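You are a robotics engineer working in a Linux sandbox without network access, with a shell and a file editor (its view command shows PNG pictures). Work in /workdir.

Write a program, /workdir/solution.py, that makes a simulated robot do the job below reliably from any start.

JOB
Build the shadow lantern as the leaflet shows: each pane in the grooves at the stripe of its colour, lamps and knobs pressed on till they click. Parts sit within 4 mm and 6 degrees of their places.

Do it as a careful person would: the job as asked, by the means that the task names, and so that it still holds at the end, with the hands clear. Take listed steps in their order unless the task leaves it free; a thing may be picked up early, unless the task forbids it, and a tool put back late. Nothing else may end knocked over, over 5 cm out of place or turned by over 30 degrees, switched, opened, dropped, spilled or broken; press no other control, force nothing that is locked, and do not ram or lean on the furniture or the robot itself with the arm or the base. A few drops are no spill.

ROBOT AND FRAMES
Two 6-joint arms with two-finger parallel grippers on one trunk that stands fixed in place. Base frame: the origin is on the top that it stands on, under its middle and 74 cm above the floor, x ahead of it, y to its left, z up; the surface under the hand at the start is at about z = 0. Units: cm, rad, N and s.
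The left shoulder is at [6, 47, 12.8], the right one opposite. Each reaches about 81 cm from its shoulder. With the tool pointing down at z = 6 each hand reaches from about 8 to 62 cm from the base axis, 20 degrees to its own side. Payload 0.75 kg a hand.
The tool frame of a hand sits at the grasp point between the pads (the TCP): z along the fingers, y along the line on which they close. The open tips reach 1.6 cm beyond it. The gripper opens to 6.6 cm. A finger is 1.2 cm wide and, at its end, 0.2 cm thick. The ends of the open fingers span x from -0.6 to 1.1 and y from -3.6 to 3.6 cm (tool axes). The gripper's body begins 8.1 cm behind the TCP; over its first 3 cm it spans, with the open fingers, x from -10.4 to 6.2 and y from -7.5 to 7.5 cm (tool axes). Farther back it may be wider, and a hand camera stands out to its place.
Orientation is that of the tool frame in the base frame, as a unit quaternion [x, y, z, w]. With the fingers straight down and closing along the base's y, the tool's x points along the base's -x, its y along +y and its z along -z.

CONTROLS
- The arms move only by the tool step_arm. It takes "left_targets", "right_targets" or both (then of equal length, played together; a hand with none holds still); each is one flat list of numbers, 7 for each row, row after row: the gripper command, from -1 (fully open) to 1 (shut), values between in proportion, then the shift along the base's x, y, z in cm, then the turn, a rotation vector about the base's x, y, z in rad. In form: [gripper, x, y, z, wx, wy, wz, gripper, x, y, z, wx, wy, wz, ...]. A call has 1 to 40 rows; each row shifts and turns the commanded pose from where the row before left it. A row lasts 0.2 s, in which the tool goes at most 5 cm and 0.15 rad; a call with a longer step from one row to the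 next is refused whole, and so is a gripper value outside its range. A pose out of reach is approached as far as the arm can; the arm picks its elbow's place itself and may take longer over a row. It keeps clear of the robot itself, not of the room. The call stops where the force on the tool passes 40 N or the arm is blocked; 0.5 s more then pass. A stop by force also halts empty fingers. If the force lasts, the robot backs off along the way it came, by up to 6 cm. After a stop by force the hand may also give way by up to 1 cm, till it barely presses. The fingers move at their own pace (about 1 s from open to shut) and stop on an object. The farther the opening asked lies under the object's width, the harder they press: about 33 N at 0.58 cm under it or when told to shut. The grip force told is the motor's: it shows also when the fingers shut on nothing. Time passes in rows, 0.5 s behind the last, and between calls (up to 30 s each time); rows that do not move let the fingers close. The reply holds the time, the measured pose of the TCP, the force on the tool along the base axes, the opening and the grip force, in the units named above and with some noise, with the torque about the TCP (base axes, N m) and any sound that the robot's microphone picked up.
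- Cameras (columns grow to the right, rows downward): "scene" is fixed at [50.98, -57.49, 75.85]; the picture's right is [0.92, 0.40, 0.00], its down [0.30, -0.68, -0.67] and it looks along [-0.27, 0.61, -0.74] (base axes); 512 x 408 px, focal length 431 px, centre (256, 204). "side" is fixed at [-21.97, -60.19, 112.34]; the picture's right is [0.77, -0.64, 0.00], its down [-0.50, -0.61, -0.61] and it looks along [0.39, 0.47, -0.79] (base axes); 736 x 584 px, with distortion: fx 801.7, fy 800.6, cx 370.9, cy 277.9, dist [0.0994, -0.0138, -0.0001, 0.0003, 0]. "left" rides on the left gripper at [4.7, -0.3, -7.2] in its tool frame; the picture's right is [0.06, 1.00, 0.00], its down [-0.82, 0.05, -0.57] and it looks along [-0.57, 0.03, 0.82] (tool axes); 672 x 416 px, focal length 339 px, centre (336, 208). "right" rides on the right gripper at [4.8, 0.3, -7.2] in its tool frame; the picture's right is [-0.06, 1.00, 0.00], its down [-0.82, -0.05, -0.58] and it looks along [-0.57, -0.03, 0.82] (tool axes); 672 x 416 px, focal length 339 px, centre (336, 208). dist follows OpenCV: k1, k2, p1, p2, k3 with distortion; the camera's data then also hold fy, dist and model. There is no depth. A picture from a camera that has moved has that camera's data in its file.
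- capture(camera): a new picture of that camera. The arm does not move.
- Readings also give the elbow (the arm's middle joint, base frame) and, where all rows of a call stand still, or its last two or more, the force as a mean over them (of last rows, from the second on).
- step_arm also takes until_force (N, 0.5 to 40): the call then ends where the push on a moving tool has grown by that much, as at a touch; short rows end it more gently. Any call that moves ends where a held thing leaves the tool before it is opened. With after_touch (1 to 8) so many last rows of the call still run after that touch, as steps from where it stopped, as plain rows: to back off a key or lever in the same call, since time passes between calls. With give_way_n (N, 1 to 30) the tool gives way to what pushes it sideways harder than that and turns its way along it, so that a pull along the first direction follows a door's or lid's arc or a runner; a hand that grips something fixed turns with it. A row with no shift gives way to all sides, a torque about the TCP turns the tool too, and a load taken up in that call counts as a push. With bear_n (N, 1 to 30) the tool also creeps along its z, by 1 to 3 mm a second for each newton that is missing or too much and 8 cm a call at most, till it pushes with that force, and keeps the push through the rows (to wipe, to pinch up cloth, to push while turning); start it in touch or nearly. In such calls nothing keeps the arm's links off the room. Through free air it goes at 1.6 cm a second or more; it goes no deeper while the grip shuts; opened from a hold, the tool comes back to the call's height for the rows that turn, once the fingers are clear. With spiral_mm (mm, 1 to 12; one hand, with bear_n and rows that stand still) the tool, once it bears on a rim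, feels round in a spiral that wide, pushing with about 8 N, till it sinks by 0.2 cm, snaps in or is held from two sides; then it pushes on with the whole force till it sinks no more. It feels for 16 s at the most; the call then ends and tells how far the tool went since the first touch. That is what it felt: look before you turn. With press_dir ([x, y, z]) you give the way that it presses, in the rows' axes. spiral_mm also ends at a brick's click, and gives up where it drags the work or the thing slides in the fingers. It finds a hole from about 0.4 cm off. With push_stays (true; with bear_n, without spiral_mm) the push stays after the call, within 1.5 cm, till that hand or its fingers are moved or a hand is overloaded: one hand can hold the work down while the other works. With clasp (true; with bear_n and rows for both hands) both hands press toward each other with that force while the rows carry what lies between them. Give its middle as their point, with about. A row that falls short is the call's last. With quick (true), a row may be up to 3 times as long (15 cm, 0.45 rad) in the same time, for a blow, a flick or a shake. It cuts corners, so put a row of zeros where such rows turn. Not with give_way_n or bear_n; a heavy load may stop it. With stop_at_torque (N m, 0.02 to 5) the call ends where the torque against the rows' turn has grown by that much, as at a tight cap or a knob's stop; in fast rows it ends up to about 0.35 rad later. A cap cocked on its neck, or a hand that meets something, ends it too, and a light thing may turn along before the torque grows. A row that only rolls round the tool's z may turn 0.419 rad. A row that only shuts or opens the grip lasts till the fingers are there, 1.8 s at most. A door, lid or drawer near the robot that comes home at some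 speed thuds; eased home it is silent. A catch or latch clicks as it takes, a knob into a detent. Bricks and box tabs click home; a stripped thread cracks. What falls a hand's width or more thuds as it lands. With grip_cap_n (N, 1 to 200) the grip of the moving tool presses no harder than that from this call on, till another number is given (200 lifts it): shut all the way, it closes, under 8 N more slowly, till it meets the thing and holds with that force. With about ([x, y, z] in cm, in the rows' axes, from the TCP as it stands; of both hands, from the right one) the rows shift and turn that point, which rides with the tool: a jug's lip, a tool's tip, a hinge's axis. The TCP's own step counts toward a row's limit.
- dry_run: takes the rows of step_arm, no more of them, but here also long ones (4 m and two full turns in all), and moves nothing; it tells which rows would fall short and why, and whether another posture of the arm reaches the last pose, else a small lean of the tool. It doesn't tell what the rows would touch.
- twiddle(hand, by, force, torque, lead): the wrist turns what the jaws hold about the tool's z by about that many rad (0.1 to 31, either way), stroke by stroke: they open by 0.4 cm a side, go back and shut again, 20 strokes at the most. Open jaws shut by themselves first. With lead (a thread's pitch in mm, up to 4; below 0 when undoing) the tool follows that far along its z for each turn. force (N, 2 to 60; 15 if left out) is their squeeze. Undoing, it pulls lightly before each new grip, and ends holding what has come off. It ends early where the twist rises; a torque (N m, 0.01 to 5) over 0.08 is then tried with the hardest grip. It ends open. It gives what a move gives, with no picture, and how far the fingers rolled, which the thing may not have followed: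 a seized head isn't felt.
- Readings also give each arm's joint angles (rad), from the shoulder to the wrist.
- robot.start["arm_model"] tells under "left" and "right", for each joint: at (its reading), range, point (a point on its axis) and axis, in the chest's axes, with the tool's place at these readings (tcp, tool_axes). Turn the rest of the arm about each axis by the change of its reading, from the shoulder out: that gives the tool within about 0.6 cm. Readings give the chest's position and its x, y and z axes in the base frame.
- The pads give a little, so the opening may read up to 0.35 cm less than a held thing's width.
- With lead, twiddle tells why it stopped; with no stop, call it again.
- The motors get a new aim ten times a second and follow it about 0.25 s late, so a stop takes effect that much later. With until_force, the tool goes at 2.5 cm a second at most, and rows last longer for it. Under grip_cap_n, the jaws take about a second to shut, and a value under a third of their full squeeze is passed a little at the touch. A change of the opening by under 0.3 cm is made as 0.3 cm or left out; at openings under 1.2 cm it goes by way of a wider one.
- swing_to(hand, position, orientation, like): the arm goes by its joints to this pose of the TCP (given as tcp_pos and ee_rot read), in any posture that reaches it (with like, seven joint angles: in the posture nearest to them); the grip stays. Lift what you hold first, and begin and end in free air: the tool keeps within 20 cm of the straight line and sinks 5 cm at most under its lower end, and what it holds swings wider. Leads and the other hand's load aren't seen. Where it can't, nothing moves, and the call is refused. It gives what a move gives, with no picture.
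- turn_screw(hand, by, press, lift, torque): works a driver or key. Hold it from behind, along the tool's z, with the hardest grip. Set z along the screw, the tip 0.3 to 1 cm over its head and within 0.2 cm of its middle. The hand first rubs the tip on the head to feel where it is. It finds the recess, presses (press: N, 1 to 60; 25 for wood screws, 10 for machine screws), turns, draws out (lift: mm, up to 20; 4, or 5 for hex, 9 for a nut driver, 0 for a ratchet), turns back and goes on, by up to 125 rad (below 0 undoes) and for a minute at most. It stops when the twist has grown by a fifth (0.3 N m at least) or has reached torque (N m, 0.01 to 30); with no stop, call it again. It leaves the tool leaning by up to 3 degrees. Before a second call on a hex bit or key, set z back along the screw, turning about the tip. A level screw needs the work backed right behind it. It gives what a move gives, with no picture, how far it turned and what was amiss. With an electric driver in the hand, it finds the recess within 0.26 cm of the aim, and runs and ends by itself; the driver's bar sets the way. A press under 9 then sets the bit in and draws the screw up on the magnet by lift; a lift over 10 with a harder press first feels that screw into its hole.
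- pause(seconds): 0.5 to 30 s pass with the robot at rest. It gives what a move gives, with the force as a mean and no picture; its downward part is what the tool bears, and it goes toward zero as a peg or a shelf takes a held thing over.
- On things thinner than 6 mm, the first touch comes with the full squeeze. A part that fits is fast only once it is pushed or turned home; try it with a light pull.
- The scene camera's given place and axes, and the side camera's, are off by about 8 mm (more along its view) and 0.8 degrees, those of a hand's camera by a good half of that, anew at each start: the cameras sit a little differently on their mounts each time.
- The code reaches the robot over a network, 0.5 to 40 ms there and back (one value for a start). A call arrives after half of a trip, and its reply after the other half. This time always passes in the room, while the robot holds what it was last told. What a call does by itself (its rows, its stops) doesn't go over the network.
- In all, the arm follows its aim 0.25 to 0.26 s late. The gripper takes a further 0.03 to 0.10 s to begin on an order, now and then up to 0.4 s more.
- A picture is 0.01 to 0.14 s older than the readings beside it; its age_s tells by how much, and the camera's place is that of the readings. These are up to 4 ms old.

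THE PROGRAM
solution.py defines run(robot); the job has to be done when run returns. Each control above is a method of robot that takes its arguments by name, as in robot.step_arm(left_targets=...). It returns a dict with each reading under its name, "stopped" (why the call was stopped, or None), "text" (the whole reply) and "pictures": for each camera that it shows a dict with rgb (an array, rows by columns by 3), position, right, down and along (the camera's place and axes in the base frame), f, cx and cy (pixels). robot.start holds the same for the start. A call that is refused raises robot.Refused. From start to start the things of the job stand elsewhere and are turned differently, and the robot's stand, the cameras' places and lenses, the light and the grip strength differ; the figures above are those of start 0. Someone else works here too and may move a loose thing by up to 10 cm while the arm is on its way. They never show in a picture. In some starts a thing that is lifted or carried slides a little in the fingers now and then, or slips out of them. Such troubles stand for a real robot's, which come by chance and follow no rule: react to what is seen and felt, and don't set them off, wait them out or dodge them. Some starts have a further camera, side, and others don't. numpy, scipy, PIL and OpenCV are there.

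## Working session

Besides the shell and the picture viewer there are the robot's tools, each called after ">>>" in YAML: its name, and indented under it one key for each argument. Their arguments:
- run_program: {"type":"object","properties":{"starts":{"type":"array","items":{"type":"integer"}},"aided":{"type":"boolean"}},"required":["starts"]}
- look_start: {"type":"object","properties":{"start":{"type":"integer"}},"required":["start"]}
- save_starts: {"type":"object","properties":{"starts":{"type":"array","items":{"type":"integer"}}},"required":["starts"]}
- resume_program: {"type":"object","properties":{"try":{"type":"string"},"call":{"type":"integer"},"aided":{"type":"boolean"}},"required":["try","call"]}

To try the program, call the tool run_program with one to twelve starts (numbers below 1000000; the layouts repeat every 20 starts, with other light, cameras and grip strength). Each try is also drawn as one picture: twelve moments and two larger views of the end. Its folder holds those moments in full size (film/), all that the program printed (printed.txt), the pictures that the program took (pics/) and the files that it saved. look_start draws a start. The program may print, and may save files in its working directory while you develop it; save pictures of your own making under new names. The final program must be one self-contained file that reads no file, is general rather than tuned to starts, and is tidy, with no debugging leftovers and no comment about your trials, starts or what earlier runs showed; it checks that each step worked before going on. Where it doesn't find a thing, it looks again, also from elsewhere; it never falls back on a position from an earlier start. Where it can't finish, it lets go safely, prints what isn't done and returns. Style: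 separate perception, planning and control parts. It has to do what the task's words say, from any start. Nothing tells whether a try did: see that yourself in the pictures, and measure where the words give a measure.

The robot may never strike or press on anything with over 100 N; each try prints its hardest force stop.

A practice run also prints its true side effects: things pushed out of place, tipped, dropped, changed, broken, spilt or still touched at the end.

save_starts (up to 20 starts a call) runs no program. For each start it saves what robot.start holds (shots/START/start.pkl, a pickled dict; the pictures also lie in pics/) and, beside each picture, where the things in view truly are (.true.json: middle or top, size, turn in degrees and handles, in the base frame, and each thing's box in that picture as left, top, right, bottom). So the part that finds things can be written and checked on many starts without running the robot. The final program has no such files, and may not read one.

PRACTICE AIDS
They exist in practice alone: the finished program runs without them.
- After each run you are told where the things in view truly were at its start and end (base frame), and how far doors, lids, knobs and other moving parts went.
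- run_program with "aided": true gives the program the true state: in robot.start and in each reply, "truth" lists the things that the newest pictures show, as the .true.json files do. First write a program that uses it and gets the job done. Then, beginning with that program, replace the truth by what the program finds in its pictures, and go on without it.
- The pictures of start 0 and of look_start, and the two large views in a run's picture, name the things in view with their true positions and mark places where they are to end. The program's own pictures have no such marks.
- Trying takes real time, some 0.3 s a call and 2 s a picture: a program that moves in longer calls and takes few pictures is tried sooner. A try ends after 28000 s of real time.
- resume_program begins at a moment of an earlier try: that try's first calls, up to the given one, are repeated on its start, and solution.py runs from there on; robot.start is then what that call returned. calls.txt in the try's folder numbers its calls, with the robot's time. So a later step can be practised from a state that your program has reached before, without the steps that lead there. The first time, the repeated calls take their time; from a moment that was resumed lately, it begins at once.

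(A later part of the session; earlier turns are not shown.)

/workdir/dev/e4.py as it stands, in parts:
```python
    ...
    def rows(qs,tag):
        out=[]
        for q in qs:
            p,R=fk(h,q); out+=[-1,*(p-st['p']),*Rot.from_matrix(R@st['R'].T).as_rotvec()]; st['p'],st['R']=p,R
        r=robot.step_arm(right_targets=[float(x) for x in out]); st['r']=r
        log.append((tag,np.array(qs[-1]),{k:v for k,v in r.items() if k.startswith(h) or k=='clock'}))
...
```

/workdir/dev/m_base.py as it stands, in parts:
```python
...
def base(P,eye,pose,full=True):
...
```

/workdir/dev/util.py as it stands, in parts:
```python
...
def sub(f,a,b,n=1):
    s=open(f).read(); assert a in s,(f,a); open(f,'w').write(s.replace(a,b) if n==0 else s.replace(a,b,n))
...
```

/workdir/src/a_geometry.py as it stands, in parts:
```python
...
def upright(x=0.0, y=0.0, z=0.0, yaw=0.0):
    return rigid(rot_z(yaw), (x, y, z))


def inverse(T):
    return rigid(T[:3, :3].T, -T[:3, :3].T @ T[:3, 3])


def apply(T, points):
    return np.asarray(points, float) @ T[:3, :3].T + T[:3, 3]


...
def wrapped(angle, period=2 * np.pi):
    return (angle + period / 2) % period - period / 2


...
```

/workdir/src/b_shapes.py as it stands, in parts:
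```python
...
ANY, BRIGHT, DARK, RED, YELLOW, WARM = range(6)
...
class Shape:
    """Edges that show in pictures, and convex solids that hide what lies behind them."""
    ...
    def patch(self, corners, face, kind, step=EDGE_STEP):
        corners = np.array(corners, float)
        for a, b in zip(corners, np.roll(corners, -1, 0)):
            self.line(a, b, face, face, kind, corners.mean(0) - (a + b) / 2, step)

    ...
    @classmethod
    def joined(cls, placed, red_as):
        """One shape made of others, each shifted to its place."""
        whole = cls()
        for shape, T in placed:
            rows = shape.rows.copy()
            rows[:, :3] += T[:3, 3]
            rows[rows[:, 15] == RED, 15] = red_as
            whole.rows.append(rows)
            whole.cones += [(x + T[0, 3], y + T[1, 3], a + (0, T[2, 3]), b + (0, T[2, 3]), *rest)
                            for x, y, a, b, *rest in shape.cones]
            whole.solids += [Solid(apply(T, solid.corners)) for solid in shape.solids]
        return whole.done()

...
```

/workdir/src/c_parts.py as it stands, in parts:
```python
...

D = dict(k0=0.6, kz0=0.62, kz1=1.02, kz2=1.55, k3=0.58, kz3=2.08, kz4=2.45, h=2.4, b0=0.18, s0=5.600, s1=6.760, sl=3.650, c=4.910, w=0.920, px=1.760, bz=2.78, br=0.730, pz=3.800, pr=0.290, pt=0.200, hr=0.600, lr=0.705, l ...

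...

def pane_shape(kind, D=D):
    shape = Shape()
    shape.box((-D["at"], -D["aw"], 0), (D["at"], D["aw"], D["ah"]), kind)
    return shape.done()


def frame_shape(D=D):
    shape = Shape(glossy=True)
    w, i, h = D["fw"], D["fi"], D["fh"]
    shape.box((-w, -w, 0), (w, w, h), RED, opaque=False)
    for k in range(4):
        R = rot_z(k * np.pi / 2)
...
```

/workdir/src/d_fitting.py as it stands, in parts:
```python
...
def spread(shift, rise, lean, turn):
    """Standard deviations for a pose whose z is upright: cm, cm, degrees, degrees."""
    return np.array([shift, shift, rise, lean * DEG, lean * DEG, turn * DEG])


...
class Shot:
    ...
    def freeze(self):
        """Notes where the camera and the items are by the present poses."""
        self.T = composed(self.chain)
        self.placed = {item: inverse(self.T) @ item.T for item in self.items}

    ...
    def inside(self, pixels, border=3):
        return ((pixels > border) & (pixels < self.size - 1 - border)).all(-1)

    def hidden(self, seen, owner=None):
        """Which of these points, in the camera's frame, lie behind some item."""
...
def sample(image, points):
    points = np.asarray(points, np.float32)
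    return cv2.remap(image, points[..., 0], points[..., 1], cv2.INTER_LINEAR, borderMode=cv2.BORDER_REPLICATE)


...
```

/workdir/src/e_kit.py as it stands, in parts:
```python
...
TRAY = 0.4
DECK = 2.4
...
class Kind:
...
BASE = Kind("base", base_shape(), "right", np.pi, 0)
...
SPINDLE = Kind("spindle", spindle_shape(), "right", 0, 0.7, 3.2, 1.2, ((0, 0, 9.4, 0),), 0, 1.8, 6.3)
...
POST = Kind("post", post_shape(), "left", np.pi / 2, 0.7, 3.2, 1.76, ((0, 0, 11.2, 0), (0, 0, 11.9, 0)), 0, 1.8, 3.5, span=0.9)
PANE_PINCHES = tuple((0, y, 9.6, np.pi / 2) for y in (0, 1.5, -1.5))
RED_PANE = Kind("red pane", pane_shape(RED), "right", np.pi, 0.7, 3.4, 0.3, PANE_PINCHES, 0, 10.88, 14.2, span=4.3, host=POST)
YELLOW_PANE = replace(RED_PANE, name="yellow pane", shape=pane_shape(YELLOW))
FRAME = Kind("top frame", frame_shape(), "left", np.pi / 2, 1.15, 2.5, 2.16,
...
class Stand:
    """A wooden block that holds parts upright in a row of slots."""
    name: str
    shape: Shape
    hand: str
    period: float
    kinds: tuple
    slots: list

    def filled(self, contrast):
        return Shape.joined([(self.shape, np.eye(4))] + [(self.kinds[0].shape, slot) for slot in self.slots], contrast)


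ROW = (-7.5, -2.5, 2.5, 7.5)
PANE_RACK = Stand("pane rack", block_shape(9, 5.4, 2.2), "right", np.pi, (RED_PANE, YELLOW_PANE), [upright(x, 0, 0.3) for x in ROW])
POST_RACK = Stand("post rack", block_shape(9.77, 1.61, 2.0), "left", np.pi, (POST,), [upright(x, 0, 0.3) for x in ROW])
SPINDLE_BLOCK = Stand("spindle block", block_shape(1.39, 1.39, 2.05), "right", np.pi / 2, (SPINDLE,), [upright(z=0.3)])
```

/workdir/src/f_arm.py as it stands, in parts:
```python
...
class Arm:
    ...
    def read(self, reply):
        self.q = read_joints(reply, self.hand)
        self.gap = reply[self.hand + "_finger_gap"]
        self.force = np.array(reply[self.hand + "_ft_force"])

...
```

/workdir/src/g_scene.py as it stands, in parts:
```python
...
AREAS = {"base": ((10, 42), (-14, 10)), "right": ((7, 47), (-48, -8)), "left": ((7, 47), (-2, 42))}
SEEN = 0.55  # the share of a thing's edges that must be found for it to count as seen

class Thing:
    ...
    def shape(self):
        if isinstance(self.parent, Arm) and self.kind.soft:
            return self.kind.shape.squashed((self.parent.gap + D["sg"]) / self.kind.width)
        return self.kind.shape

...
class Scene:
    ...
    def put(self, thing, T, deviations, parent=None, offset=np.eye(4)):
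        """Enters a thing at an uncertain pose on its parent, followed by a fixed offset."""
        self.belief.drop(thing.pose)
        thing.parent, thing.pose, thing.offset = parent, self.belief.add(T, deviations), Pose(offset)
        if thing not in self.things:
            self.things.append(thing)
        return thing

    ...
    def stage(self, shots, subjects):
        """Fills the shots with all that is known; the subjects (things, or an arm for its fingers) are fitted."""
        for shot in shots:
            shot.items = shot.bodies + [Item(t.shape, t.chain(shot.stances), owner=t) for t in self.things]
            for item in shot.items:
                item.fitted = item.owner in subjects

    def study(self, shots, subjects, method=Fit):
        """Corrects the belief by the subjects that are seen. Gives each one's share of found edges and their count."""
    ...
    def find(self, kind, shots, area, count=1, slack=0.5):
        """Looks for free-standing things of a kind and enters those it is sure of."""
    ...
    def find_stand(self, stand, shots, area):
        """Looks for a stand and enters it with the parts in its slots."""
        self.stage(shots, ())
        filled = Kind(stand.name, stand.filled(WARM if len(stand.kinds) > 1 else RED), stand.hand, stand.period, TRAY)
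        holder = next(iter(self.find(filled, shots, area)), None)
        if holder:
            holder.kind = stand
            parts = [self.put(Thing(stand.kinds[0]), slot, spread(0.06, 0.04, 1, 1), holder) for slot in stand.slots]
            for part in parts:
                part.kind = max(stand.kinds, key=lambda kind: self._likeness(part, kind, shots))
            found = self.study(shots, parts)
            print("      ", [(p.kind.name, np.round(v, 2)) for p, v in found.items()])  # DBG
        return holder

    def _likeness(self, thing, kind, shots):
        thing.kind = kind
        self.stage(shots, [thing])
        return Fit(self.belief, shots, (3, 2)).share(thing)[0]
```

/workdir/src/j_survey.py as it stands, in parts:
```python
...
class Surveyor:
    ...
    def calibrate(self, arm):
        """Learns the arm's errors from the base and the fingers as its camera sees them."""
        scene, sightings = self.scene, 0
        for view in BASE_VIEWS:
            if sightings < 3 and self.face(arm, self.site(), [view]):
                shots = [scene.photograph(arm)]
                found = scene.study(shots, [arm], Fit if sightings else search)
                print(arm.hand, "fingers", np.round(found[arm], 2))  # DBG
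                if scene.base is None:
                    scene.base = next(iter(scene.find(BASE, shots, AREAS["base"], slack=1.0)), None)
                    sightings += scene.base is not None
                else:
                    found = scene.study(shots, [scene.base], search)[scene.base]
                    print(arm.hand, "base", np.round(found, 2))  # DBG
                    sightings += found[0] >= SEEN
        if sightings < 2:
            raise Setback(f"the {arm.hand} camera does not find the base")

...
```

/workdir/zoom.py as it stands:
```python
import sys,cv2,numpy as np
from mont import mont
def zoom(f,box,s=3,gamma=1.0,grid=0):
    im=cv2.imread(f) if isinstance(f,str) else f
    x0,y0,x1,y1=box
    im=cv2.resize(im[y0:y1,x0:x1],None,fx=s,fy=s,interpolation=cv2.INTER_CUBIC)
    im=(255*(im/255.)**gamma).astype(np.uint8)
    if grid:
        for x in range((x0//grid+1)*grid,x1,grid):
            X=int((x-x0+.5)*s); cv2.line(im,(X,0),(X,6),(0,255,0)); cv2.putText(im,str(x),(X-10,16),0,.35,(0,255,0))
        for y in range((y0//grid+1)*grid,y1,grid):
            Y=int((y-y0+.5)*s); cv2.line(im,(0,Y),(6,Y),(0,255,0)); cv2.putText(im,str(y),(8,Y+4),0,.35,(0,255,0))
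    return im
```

View /workdir/v/a.png

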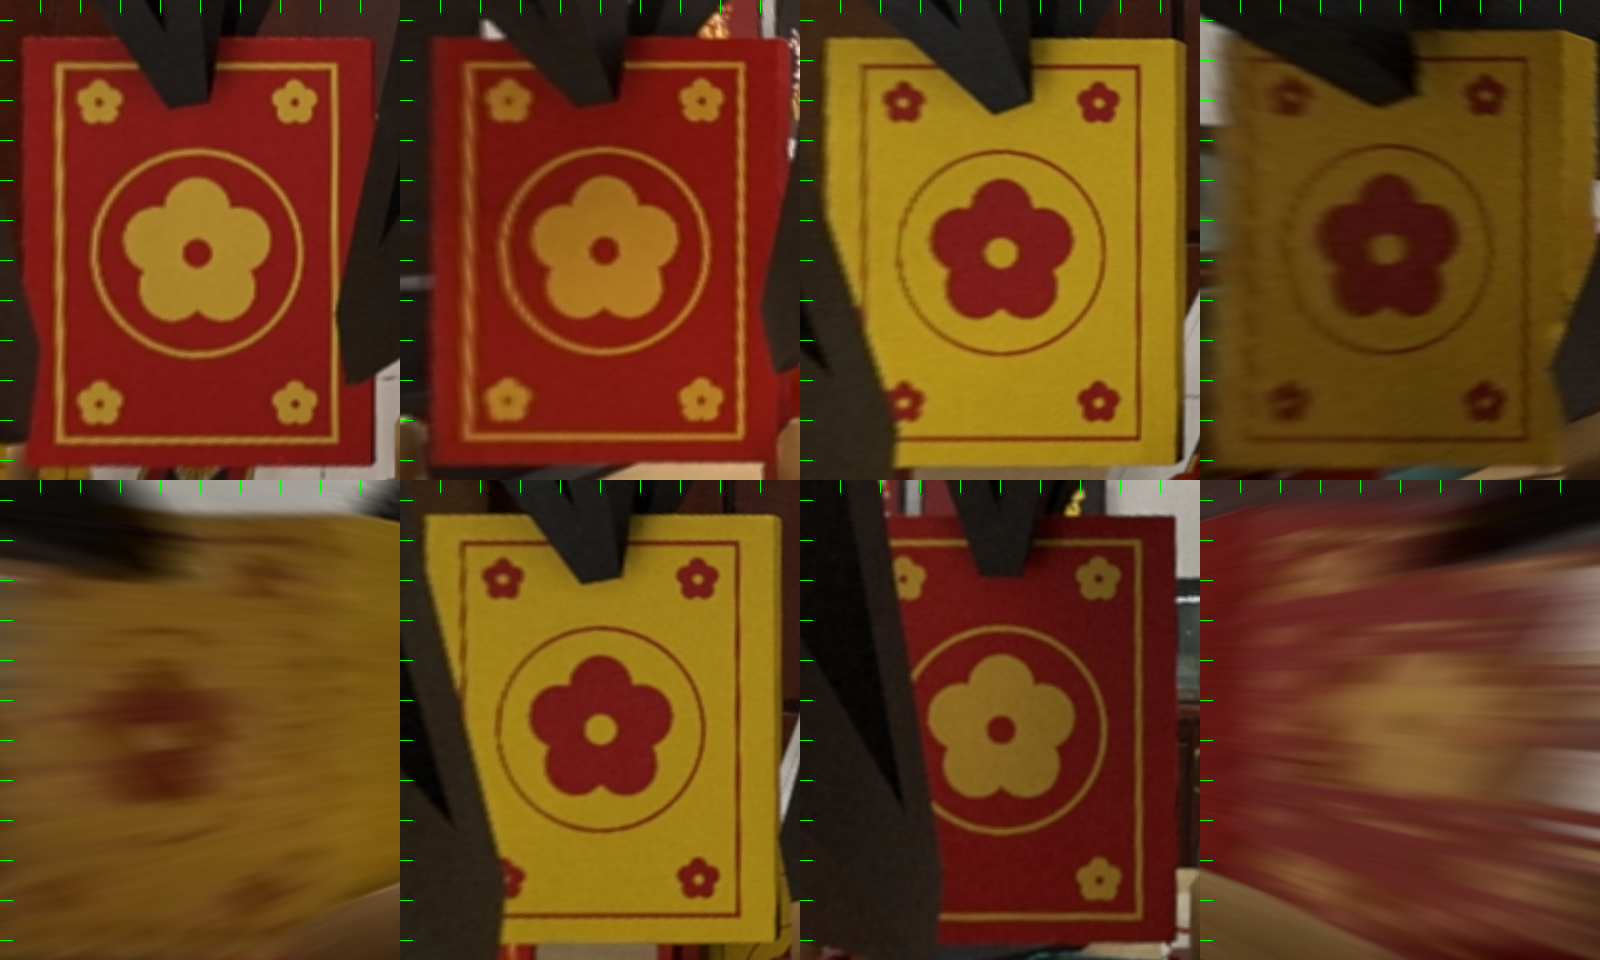

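```bash
cd /workdir; python3 - <<'E'
import sys; sys.path[:0]=['dev']
from util import *
sub('src/c_parts.py','''(D["at"], D["aw"], D["ah"]), kind)
''','''(D["at"], D["aw"], D["ah"]), kind)
    blossoms = [(0, 0, 1, 30)] + [(y * D["ay"], z * D["az"], 0.29, 10) for y, z in itertools.product((1, -1), repeat=2)]
    for (y, z, scale, count), side in itertools.product(blossoms, (1, -1)):
        angle = np.arange(count) * 2 * np.pi / count
        off = wrapped(angle, 2 * np.pi / 5)
        radius = scale * (D["ad"] * np.cos(off) + np.sqrt(D["ar"] ** 2 - (D["ad"] * np.sin(off)) ** 2))
        outline = np.c_[0 * angle, radius * np.sin(angle), radius * np.cos(angle)] + (side * D["at"], y, z + D["ah"] / 2)
        shape.patch(outline, (side, 0, 0), BRIGHT if kind == RED else DARK)
''')
sub('src/c_parts.py','ah=10.620, at=0.145, ai=3.600, a1=0.700, a2=10.000,','ah=10.680, at=0.145, ay=2.45, az=3.775, ad=1.065, ar=0.81,')
sub('src/g_scene.py','''            for part in parts:
                part.kind = max(stand.kinds, key=lambda kind: self._likeness(part, kind, shots))
''','''            if len(stand.kinds) > 1:
                parts.sort(key=lambda part: self.yellowness(part, PANE_MARGINS, shots))
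                print("      ", [round(self.yellowness(part, PANE_MARGINS, shots), 2) for part in parts])  # DBG
                for part in parts[len(parts) // 2:]:
                    part.kind = stand.kinds[1]
''')
s=open('src/g_scene.py').read(); s=s[:s.index('    def _likeness')]+'''    def find_base(self, shots):
        """Looks for the base and makes sure that its yellow stripes lie along its x."""
        self.base = base = next(iter(self.find(BASE, shots, AREAS["base"], slack=1.0)), None)
        if base: print("    stripes", self.yellowness(base, STRIPES, shots), self.yellowness(base, STRIPES[:, [1, 0, 2]], shots))  # DBG
        if base and self.yellowness(base, STRIPES, shots) < self.yellowness(base, STRIPES[:, [1, 0, 2]], shots):
            self.put(base, base.T @ upright(yaw=np.pi / 2), spread(1.0, 0.06, 0.3, 4))
            self.study(shots, [base])
        return base

    def yellowness(self, thing, points, shots):
        """How yellow rather than red a thing looks behind these points just off its surface."""
        self.stage(shots, ())
        values = []
        for shot in shots:
            shot.freeze()
            seen = apply(inverse(shot.T) @ thing.T, points)
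            pixels = shot.pixels(seen)
            values += list((sample(shot.log, pixels[None])[0] @ (-1, 1, 0))[shot.inside(pixels) & ~shot.hidden(seen)])
        return np.median(values or [0])
'''
open('src/g_scene.py','w').write(s)
sub('src/g_scene.py','''SEEN = 0.55''','''STRIPES = np.array(list(itertools.product((-6.18, 6.18), np.linspace(-3, 3, 7), [DECK + 0.12])))
PANE_MARGINS = np.array(list(itertools.product((-0.26, 0.26), (-1.3, -0.7, 0, 0.7, 1.3), (8.4, 8.8, 9.2))))
SEEN = 0.55''')
sub('src/j_survey.py','''                    scene.base = next(iter(scene.find(BASE, shots, AREAS["base"], slack=1.0)), None)
                    sightings += scene.base is not None
''','''                    sightings += scene.find_base(shots) is not None
''')
sub('src/e_kit.py','''        return Shape.joined([(self.shape, np.eye(4))] + [(self.kinds[0].shape, slot) for slot in self.slots], contrast)''','''        return Shape.joined([(self.shape, np.eye(4))] + [(self.outline or self.kinds[0].shape, slot) for slot in self.slots], contrast)''')
E
cat dev/t2.py dev/m4.py
```

```text
from util import *; load_src(globals())
import time
r=Replay(sys.argv[1]); t=time.time()
job=Surveyor(r)
try: job.survey()
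except Exception as e: import traceback; traceback.print_exc()
for th in job.scene.things: print(th.kind.name, th.middle.round(2), round(np.degrees(yaw_of(th.T)),1))
print(time.time()-t)
from v1 import *
# m4.py KINDVAR shapefn par,par,.. run run ... : refit dimensions on all dumped states of that kind
kind=globals()[sys.argv[1]]; make=lambda Q: eval(sys.argv[2],globals(),dict(Q=Q)); names=sys.argv[3].split(','); samples=[]
import v1
for run in sys.argv[4:]:
    cur=None; looks=0
    for l in open(f'runs/{run}/out.txt'):
        if ' cost ' in l: cur=l.startswith(kind.name); looks=0
        looks+=l.startswith('  look')
        m=re.search(r'== (over|done) call (\d+)',l)
        if m and cur:
            job,plan,shots=shots_at(run,int(m.group(2)),looks if m.group(1)=='over' else 2); sc=job.scene
            sc.belief.loosen(plan.part.pose,[.4,.4,.4,.03,.03,.03] if m.group(1)=='over' else [.2,.2,.2,.01,.01,.03]); samples.append([job,plan,shots,None])
def fits(Q,reaches):
    v1.D.update(Q); kind.shape=make(Q); out=[]
    for s in samples:
        job,plan,shots,tw=s; sc=job.scene; sc.stage(shots,[plan.part,sc.base]); out.append(Fit(sc.belief,shots,reaches,tw))
    return out
def cost(F):
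    return sum(f.strain+sum((c.quality*(1-np.exp(-c.misses()**2/1.5))+(1-c.quality)).mean()*N.setdefault((k,id(c.shot),id(c.item.owner)),len(c))*2 for c in f.contours) for k,f in enumerate(F))
N={}; Q=dict(D)
for s,f in zip(samples,fits(Q,(6,4,3,2))): s[3]=f.twists
best=cost(fits(Q,(3,2))); print(len(samples),'samples',best)
for step in (.08,.04,.02):
    for n in names:
        for sg in (1,-1):
            moved=False
            while True:
                R=dict(Q); R[n]+=sg*step; F=fits(R,(3,2)); c=cost(F)
                if c>=best: break
                best,Q,moved=c,R,True
                for s,f in zip(samples,F): s[3]=f.twists
            if moved: break
    print(step,round(best),{n:round(Q[n],3) for n in names},flush=True)
F=fits(Q,(3,2)); ims=[]
for (job,plan,shots,_),f in zip(samples,F):
    job.scene.belief.accept(f); print(np.round(f.share(plan.part),2),twist_between(rigid(None,PINCH) if isinstance(plan.part.parent,Arm) else plan.seat,plan.part.pose.T))
    for s in shots:
        s.freeze(); p=plan.part.middle; half=np.clip(s.focal*np.ptp(kind.shape.corners,axis=0).max()*.62/np.linalg.norm(p-s.T[:3,3]),25,200); ims.append(cv2.resize(crop(s,f,p,half,220/half),(440,440)))
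mont(ims[:6],'v/a.png',3)
```

```bash
cd /workdir; python3 - <<'E'
import sys; sys.path[:0]=['dev']
from util import *
sub('src/e_kit.py','''    slots: list

    def filled(self, contrast):
        return Shape.joined([(self.shape, np.eye(4))] + [(self.outline or self.kinds[0].shape, slot) for slot in self.slots], contrast)''',
'''    slots: list
    filler: Shape  # what any of its parts looks like

    def filled(self):
        whole = Shape.joined([(self.shape, np.eye(4))] + [(self.filler, slot) for slot in self.slots])
        return Kind(self.name, whole, self.hand, self.period, TRAY)''')
sub('src/e_kit.py','(RED_PANE, YELLOW_PANE), [upright(x, 0, 0.3) for x in ROW])','(RED_PANE, YELLOW_PANE), ROW, pane_shape(WARM, ANY))')
sub('src/e_kit.py','(POST,), [upright(x, 0, 0.3) for x in ROW])','(POST,), ROW, POST.shape)')
sub('src/e_kit.py','(SPINDLE,), [upright(z=0.3)])','(SPINDLE,), [upright(z=0.3)], SPINDLE.shape)')
sub('src/e_kit.py','ROW = (-7.5, -2.5, 2.5, 7.5)','ROW = [upright(x, 0, 0.3) for x in (-7.5, -2.5, 2.5, 7.5)]')
sub('src/e_kit.py','pane_shape(RED)','pane_shape(RED, BRIGHT)')
sub('src/e_kit.py','pane_shape(YELLOW)','pane_shape(YELLOW, DARK)')
sub('src/c_parts.py','def pane_shape(kind, D=D)','def pane_shape(kind, print_kind, D=D)')
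sub('src/c_parts.py','BRIGHT if kind == RED else DARK)','print_kind)')
sub('src/b_shapes.py','def joined(cls, placed, red_as)','def joined(cls, placed)')
sub('src/b_shapes.py','            rows[rows[:, 15] == RED, 15] = red_as\n','')
sub('src/g_scene.py','''        self.stage(shots, ())
        filled = Kind(stand.name, stand.filled(WARM if len(stand.kinds) > 1 else RED), stand.hand, stand.period, TRAY)
        holder = next(iter(self.find(filled, shots, area)), None)''','''        holder = next(iter(self.find(stand.filled(), shots, area)), None)''')
E
export OMP_NUM_THREADS=1 OPENBLAS_NUM_THREADS=1; (python3 dev/t2.py 026_start105 > /tmp/a.txt 2>&1 & python3 dev/t2.py 026_start211 > /tmp/b.txt 2>&1; wait); grep -A2 -E "stripes|pane rack \[ ?[0-9.]+ +[-0-9.]+\] |Error" /tmp/a.txt /tmp/b.txt | cut -c1-220; tail -1 /tmp/a.txt; python3 dev/m4.py RED_PANE "pane_shape(RED,BRIGHT,Q)" aw,ah,ay,az,ad,ar 026_start100
```

```text
/tmp/a.txt:NameError: name 'extra' is not defined
/tmp/a.txt-0.04100751876831055
--
/tmp/b.txt:NameError: name 'extra' is not defined
/tmp/b.txt-0.039876461029052734
0.04100751876831055
4 samples 962.0143202440518
0.08 839 {'aw': 4.31, 'ah': 10.76, 'ay': 2.37, 'az': 3.695, 'ad': 1.145, 'ar': 0.81}
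0.04 776 {'aw': 4.35, 'ah': 10.72, 'ay': 2.41, 'az': 3.695, 'ad': 1.105, 'ar': 0.81}
0.02 727 {'aw': 4.35, 'ah': 10.7, 'ay': 2.41, 'az': 3.695, 'ad': 1.105, 'ar': 0.81}
[  0.91 556.  ] [ 0.106 -0.013 -0.286  0.005 -0.011  0.006]
[  0.89 135.  ] [ 0.143 -0.239 -0.276 -0.01   0.032 -0.042]
[  0.91 498.  ] [ 0.142 -0.027  0.321  0.002 -0.001  0.005]
[ 0.6 67. ] [ 0.003  0.     0.108 -0.     0.001 -0.   ]
```

View /workdir/v/a.png

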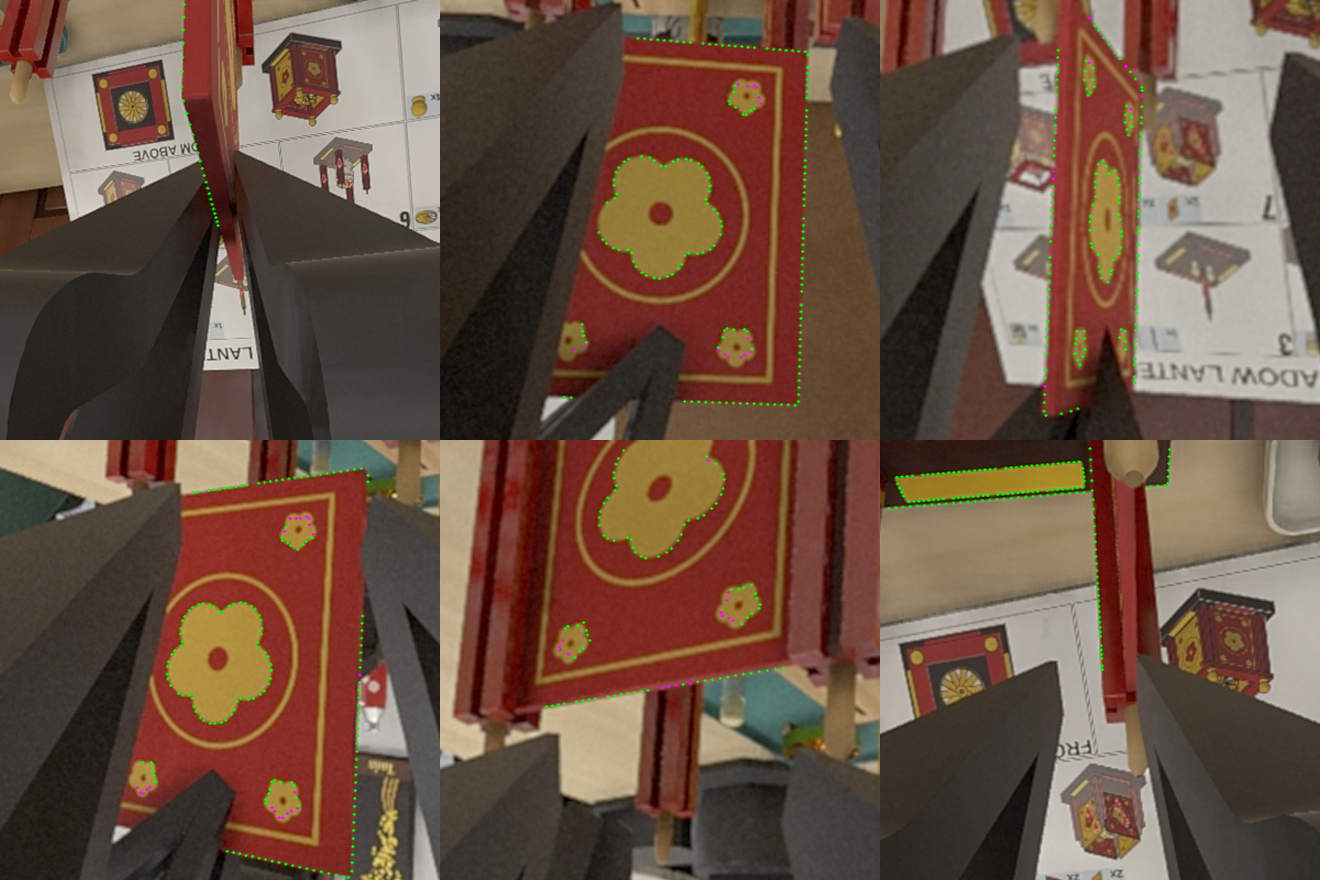

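```bash
cd /workdir; sed -i 's/load_src(globals())/load_all(globals())/' dev/t2.py; python3 - <<'E'
import sys; sys.path[:0]=['dev']
from util import *
sub('src/c_parts.py','0.29, 10)','D["as"], 15)')
sub('src/c_parts.py','ay=2.45, az=3.775, ad=1.065, ar=0.81,','ay=2.44, az=3.765, ad=1.07, ar=0.81, sc=0.3,')
sub('src/c_parts.py','D["as"]','D["sc"]')
E
export OMP_NUM_THREADS=1 OPENBLAS_NUM_THREADS=1; (python3 dev/t2.py 026_start105 > /tmp/a.txt 2>&1 & python3 dev/t2.py 026_start211 > /tmp/b.txt 2>&1; wait); grep -A2 -E "stripes|pane rack \[ ?[0-9.]+ +[-0-9.]+\] |Error" /tmp/a.txt /tmp/b.txt | cut -c1-220; tail -1 /tmp/a.txt; python3 dev/m4.py RED_PANE "pane_shape(RED,BRIGHT,Q)" aw,ah,ay,az,ad,ar 026_start100 &  python3 dev/m4.py YELLOW_PANE "pane_shape(YELLOW,DARK,Q)" aw,ah,ay,az,ad,ar 026_start100 > /tmp/c.txt; wait; cat /tmp/c.txt
```

```text
/tmp/a.txt:    stripes -0.18743491172790527 -1.0397281646728516
/tmp/a.txt-right fingers [ 0.87 93.  ]
/tmp/a.txt-right base [  0.9 365. ]
--
/tmp/a.txt:    pane rack [ 33.1 -23.2] 0.68 0.87 1522
/tmp/a.txt-       [np.float64(-1.21), np.float64(-1.2), np.float64(-0.24), np.float64(-0.23)]
/tmp/a.txt-       [('red pane', array([  0.95, 446.  ])), ('red pane', array([  0.98, 174.  ])), ('yellow pane', array([  0.81, 284.  ])), ('yellow pane', array([  0.95, 222.  ]))]
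--
/tmp/b.txt:    stripes -0.23584604263305664 -1.0782090425491333
/tmp/b.txt-right fingers [ 0.93 95.  ]
/tmp/b.txt-right base [  0.91 409.  ]
--
/tmp/b.txt:    pane rack [ 31.8 -18.3] 0.65 0.88 1467
/tmp/b.txt-       [np.float64(-1.32), np.float64(-1.26), np.float64(-0.28), np.float64(-0.28)]
/tmp/b.txt-       [('red pane', array([  0.96, 385.  ])), ('red pane', array([  0.98, 173.  ])), ('yellow pane', array([  0.88, 410.  ])), ('yellow pane', array([  0.87, 148.  ]))]
83.5842957496643
4 samples 711.3684678471606
0.08 695 {'aw': 4.31, 'ah': 10.68, 'ay': 2.44, 'az': 3.685, 'ad': 1.07, 'ar': 0.81}
0.04 605 {'aw': 4.31, 'ah': 10.68, 'ay': 2.44, 'az': 3.725, 'ad': 1.11, 'ar': 0.81}
0.02 571 {'aw': 4.33, 'ah': 10.7, 'ay': 2.42, 'az': 3.745, 'ad': 1.11, 'ar': 0.81}
[  0.98 556.  ] [ 0.108 -0.009 -0.277  0.003 -0.011  0.005]
[  0.74 165.  ] [ 0.184 -0.226 -0.287 -0.003  0.027 -0.035]
[  0.96 505.  ] [ 0.137 -0.021  0.319  0.002 -0.001  0.003]
[ 0.6 66. ] [ 0.003  0.     0.105 -0.001  0.001 -0.   ]
4 samples 553.3157581467098
0.08 453 {'aw': 4.39, 'ah': 10.76, 'ay': 2.44, 'az': 3.765, 'ad': 1.07, 'ar': 0.81}
0.04 453 {'aw': 4.39, 'ah': 10.76, 'ay': 2.44, 'az': 3.765, 'ad': 1.07, 'ar': 0.81}
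0.02 445 {'aw': 4.39, 'ah': 10.76, 'ay': 2.44, 'az': 3.765, 'ad': 1.05, 'ar': 0.81}
[  1. 417.] [0.043 0.001 0.039 0.002 0.    0.001]
[ 0.65 93.  ] [-0.213  0.012 -0.381 -0.002  0.017 -0.003]
[  0.94 507.  ] [-0.105 -0.011  0.247  0.003  0.004 -0.   ]
[  0.94 136.  ] [-0.019  0.088 -0.255  0.002 -0.004 -0.001]
```

```bash
cd /workdir; python3 - <<'E'
import sys; sys.path[:0]=['dev']
from util import *
sub('src/c_parts.py','aw=4.310, ah=10.680, at=0.145, ay=2.44, az=3.765, ad=1.07,','aw=4.35, ah=10.72, at=0.145, ay=2.43, az=3.755, ad=1.08,')
E
cat > dev/part.sh <<'E'
#!/bin/bash
# part.sh RUN k [count] [width]: the log of the k-th part
awk -v k=$2 -v n=${3:-1} '/ cost /{c++} c>=k && c<k+n' runs/$1/out.txt | sed -E 's/ +/ /g; s/\[ /[/g; s/ \]/]/g' | cut -c1-${4:-200}
E
chmod +x dev/part.sh; dev/part.sh 026_start100 9 2; dev/part.sh 026_start208 5 1
```

```text
top frame left tilt 15 cost 1.1 [0. 0. 13.28]
 spot top frame [[0.93, 198.0]] [24.624 12.985 1.617]
 grasp error [-0.002 -0.046 0.059 0.004 -0.001 0.005] gap 2.07 error [0.074 0.033 0.048 -0.003 0.003 -0.002]
 look left [[0.93, 121.0], [0.0, 0.0], [0.0, 0.0], [0.0, 0.0], [0.0, 0.0], [1.0, 7.0]] doubt 0.074 grip [-0.081 -0.003 0.02 -0.005 0.006 0.004] off [0.7 -1.4 8. 9.8 -11.1 -8.8]
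 look right [[0.81, 145.0], [0.0, 0.0], [0.79, 71.0], [0.88, 27.0], [0.88, 95.0], [0.82, 110.0]] doubt 0.046 grip [-0.082 -0.001 0.027 -0.006 0.006 0.004] off [0.7 -1.7 8.1 11.5 -13.5 -9.]
 == over call 307 clock 714.4 true [([31.2, -4.6, 16.6], [16.1, 17.1], -99.0, 1)] mine [31.34 -4.577 16.588] base [([31.1, -4.4, 1.9], 171.0)] [31.254 -4.404 -0.087] drag [2. 15. 5. 10. 1. 14.]
 peck 0 [0. 0.] hover [-1.8 0. 0.3] hover [1.5 0.3 -0.5] hover [-1.3 -0.8 2.4] hover [0.4 0.4 -1.]
 sink 0.22 [-0.4 -0.2 -1.7 -2. 1.8 3.2] F [1.1 -3.8 2.2]
 sink 0.47 [-0.6 -0.2 -3.3 -1.4 2. 2.] F [-0.2 -4.2 1.2]
 sink 0.63 [-0.6 0.1 -6.1 -0.5 1.7 2.2] F [2. -4. 1.1]
 sink 0.98 [-0.8 0.8 -10.7 2.3 2. 1.9] F [2.4 -4.5 1.2]
 sink 1.71 [-0.7 -1.1 -14.9 -9.7 1.7 0.6] F [1.5 -2.8 9.2]
 sink 2.39 [-0.3 -1.4 -14.6 -22.4 -3.7 2.6] F [1.2 -2.3 13.4]
 peck 1 [-0. 0.] hover [0.2 0.8 -1.5] hover [-0.6 -0.8 2.1] hover [-0.1 0.7 -0.3]
 sink 0.22 [-0.1 0.6 -2.8 -0.1 0.8 2.4] F [1.5 -2.4 1.2]
 sink 0.58 [0.2 0.5 -5.6 -1.2 0.1 4.2] F [0.4 -1.2 1.4]
 sink 0.90 [0.2 0.6 -9.3 -0.7 0.1 4.8] F [0.3 -0.9 2.]
 sink 1.49 [0.4 -0.2 -13.8 -4.1 -2.4 1.3] F [1.3 -2.5 3.2]
 sink 2.22 [0.1 -1.7 -14.9 -19.1 -2.2 1.9] F [1.7 -3.8 10.9]
 sink 2.38 [0.4 -0.9 -14.8 -19.5 -3.4 4.7] F [-1.2 4.4 8.8]
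 look left [[0.47, 116.0], [0.0, 0.0], [0.0, 0.0], [0.0, 0.0], [0.0, 0.0], [0.74, 7.0]] doubt 0.161 grip [-0.082 -0.001 0.027 -0.006 0.006 0.004] off [0.8 1.6 10.4 2.3 3.3 14.2]
 look right [[0.52, 137.0], [0.0, 0.0], [0.78, 70.0], [0.87, 23.0], [0.91, 91.0], [0.82, 111.0]] doubt 0.134 grip [-0.082 -0.001 0.028 -0.006 0.006 0.004] off [0.8 2.1 10.4 2.3 3.2 15.8]
 peck 2 [0. -0.4] hover [0. -0.1 1.5]
 sink 0.22 [0.4 -0.6 -3.9 -2.6 -0.9 -3.1] F [0.3 -1.3 1.4]
 sink 0.69 [0.3 -0.2 -7. -2. 0.3 4.9] F [1.3 -4. 2.2]
 sink 1.13 [-0.3 -0.8 -13.9 -4. 1.2 -3.3] F [0.8 -2.8 1.7]
 sink 2.23 [0.4 -2.5 -15. -18.7 -2.8 3.] F [0.3 -2.3 12.]
 sink 2.40 [0.4 -3. -14.9 -23.4 -4.7 0.6] F [0.4 -0.8 12.]
 peck 3 [0.4 0.5] hover [-0.1 -0.7 -1.5]
 sink 0.22 [-0.9 0.3 -3.1 0.2 5.1 5.6] F [1.8 -3.1 -0.1]
 sink 0.61 [0.1 0.9 -7.7 3.3 -1. -1.9] F [2.4 -4.2 1.4]
 sink 1.23 [-1. -0.1 -11.1 -2.2 4.8 -1.1] F [2.3 -4.4 0.7]
 sink 1.78 [0.4 -0.4 -14.4 -4.1 -3.3 -5.] F [0.9 -5.3 3.2]
 sink 2.31 [0.1 -1.6 -15.3 -17.3 -2. -0.8] F [0.7 -2.3 12.2]
 sink 2.44 [0.1 -2. -15.1 -22.3 -2.7 -0.7] F [0.3 -2.8 13.4]
 look left [[0.92, 117.0], [0.0, 0.0], [0.0, 0.0], [0.0, 0.0], [0.0, 0.0], [0.75, 8.0]] doubt 0.160 grip [0.06 -0.006 0.427 -0.004 0.034 0.001] off [0.4 1.5 4.9 28. 2.3 7.4]
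 look right [[0.86, 183.0], [0.0, 0.0], [0.8, 59.0], [0.87, 30.0], [0.9, 89.0], [0.84, 104.0]] doubt 0.116 grip [0.057 -0.003 0.445 -0.005 0.033 0.001] off [0.8 0.9 4.7 27. 1.4 7.5]
 peck 4 [-0.8 -0.1] hover [0.7 -0.7 1.] hover [0.1 0.1 0.]
 sink 0.22 [-1.2 -0.3 -1.6 -3.2 1.2 -3.7] F [0. 0.5 1.]
 sink 0.46 [-0.4 0.7 -3.5 2. 0.7 3.6] F [-0.1 -0.7 0.9]
 sink 0.65 [-0.6 0.6 -5.8 3. 0. -2.4] F [1.2 -2.4 1.3]
 sink 0.92 [-0.8 0.9 -8.4 4. 0.5 -1.1] F [1.8 -2.6 0.7]
 sink 1.35 [-0.6 0.9 -11.9 3.3 -0.3 0.6] F [1.2 -3. 1.1]
 sink 1.90 [-1.1 0.2 -19.3 -0.6 -0.6 -4.3] F [0.2 -1.7 3.2]
 sink 2.45 [-1.1 -1.4 -19.8 -10.9 0.6 0.] F [2.4 -2.4 11.1]
 confirm 0.72 413 [0.066 0.019 0.147 -0.002 0.004 -0.003]
 == done call 360 clock 792.0 true [([31.0, -4.5, 13.8], [13.4, 14.2], -99.0, 0)] mine [31.177 -4.491 13.727] base [([31.1, -4.4, 1.9], 171.0)] [31.217 -4.476 -0.09] drag [2. 15. 7. 2. 2. 5.]
knob left tilt 30 cost 3.5 [-4.91 4.91 14.08]
 spot knob [[0.9, 52.0]] [18.696 21.72 1.629]
 grasp error [0.115 0.216 0. -0.012 0.01 -0.003] gap 1.5 error [0.136 0.154 -0.004 -0.011 0.012 -0.002]
 look left [[0.68, 34.0], [0.0, 0.0], [1.0, 6.0]] doubt 0.097 grip [-0.172 0.004 0.127 0.002 -0.013 -0.001] off [-0.9 -1.2 2.5 2.9 4.6 -5.4]
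 look right [[0.69, 16.0], [0.0, 0.0], [0.87, 66.0]] doubt 0.051 grip [-0.175 0.005 0.131 0.003 -0.01 -0.001] off [-1.3 -1.4 3.8 4.9 6.9 -5.8]
 look right [[0.33, 6.0], [1.0, 7.0], [0.78, 89.0]] doubt 0.048 grip [-0.179 0.006 0.138 0.003 -0.01 -0.001] off [-1.4 -1.4 5.6 2.6 5.8 -2.]
 == over call 375 clock 830.9 true [([18.7, 26.0, 1.7], [0.4, 2.9], -90.0, 0)] mine [35.172 -10.286 17.166] base [([31.1, -4.4, 1.9], 171.0)] [31.225 -4.497 -0.088] drag [2. 14. 1. 5. 1. 8.]
 peck 0 [0. 0.] hover [-0.2 -0.2 0.4]
 sink 0.22 [-1.3 -0.7 -1.6 -6.3 4. 0.2] F [4.1 -9.2 1.7]
 sink 0.46 [0.6 0.2 -8.2 -0.3 -5.9 -5.2] F [2.6 -3.3 1.6]
 sink 1.31 [-0.2 -0.9 -11.4 -11.5 -0.8 2.3] F [3. -6.4 4.]
 sink 1.65 [-0.1 -0.2 -11.6 -14.5 -12.8 -10.3] F [-0.7 2.5 5.9]
 push 10 [-0.6 0.8 -11.7 -19.2 -14. -9.8] F [2.7 -5.7 12.3]
 text ['heard: snap']
 push 15 [-0.9 2. -12.8 -14.8 -15. -15.2] F [1.5 -2.5 13.3]
 confirm 0.66 60 [-0.022 0.011 0.077 -0.001 -0.001 -0.]
 == done call 388 clock 849.3 true [([18.7, 26.0, 1.7], [0.4, 2.9], -90.0, 0)] mine [35.31 -10.116 15.284] base [([31.1, -4.4, 1.9], 171.0)] [31.228 -4.493 -0.087] drag [3. 13. 9. 5. 7. 7.]
top frame left tilt 5 cost 0.9 [0. 0. 13.28]
 spot top frame [[0.96, 183.0]] [29.112 18.308 1.591]
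 grasp error [-0.049 0.039 0.066 0.004 0.002 -0.006] gap 2.09 error [-0.057 0.027 0.061 0.004 0.002 0.004]
 look left [[0.97, 100.0], [1.0, 165.0], [0.0, 0.0], [0.0, 0.0], [0.0, 0.0], [0.97, 142.0]] doubt 0.093 grip [0.02 -0.007 -0.027 -0.002 0.012 -0.004] off [0.9 -0.7 9. 3.3 12.6 5.5]
 look right [[0.82, 257.0], [1.0, 34.0], [0.96, 127.0], [0.86, 133.0], [0.96, 133.0], [0.89, 67.0]] doubt 0.057 grip [0.026 -0.008 -0.027 -0.005 0.009 -0.005] off [0.8 -0.7 9.1 8.6 11.7 5.6]
 == over call 162 clock 414.8 true [([30.7, 0.1, 16.7], [16.2, 17.2], -8.0, 1)] mine [30.574 0.461 16.684] base [([30.6, 0.2, 1.9], -8.0)] [30.466 0.526 -0.095] drag [3. 15. 6. 3. 3. 1.]
 peck 0 [0. 0.] hover [0.3 0.8 0.4]
 sink 0.22 [0.1 -0.1 -1.9 0.1 -6. 2.3] F [2.8 -5.8 1.]
 sink 0.49 [-0.3 0.1 -6.5 -0.8 -3.9 1.6] F [0.5 -0.4 0.5]
 sink 1.03 [-0.2 0.1 -11.8 -1.9 -1.5 0.5] F [-0.3 -1. 1.7]
 sink 1.88 [-0. -0.3 -19.6 -2.4 -0.5 1.2] F [0.2 -0.8 0.7]
 sink 2.45 [0.4 -1.3 -19.8 -11. -5.8 -0.3] F [-0.5 1.1 8.8]
 confirm 0.87 444 [0.061 0.027 0.18 -0.004 0.003 0.004]
 == done call 174 clock 430.6 true [([30.7, 0.1, 13.8], [13.4, 14.2], -8.0, 0)] mine [30.551 0.378 13.752] base [([30.6, 0.2, 1.9], -8.0)] [30.497 0.448 -0.098] drag [3. 15. 7. 2. 5. 1.]
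```

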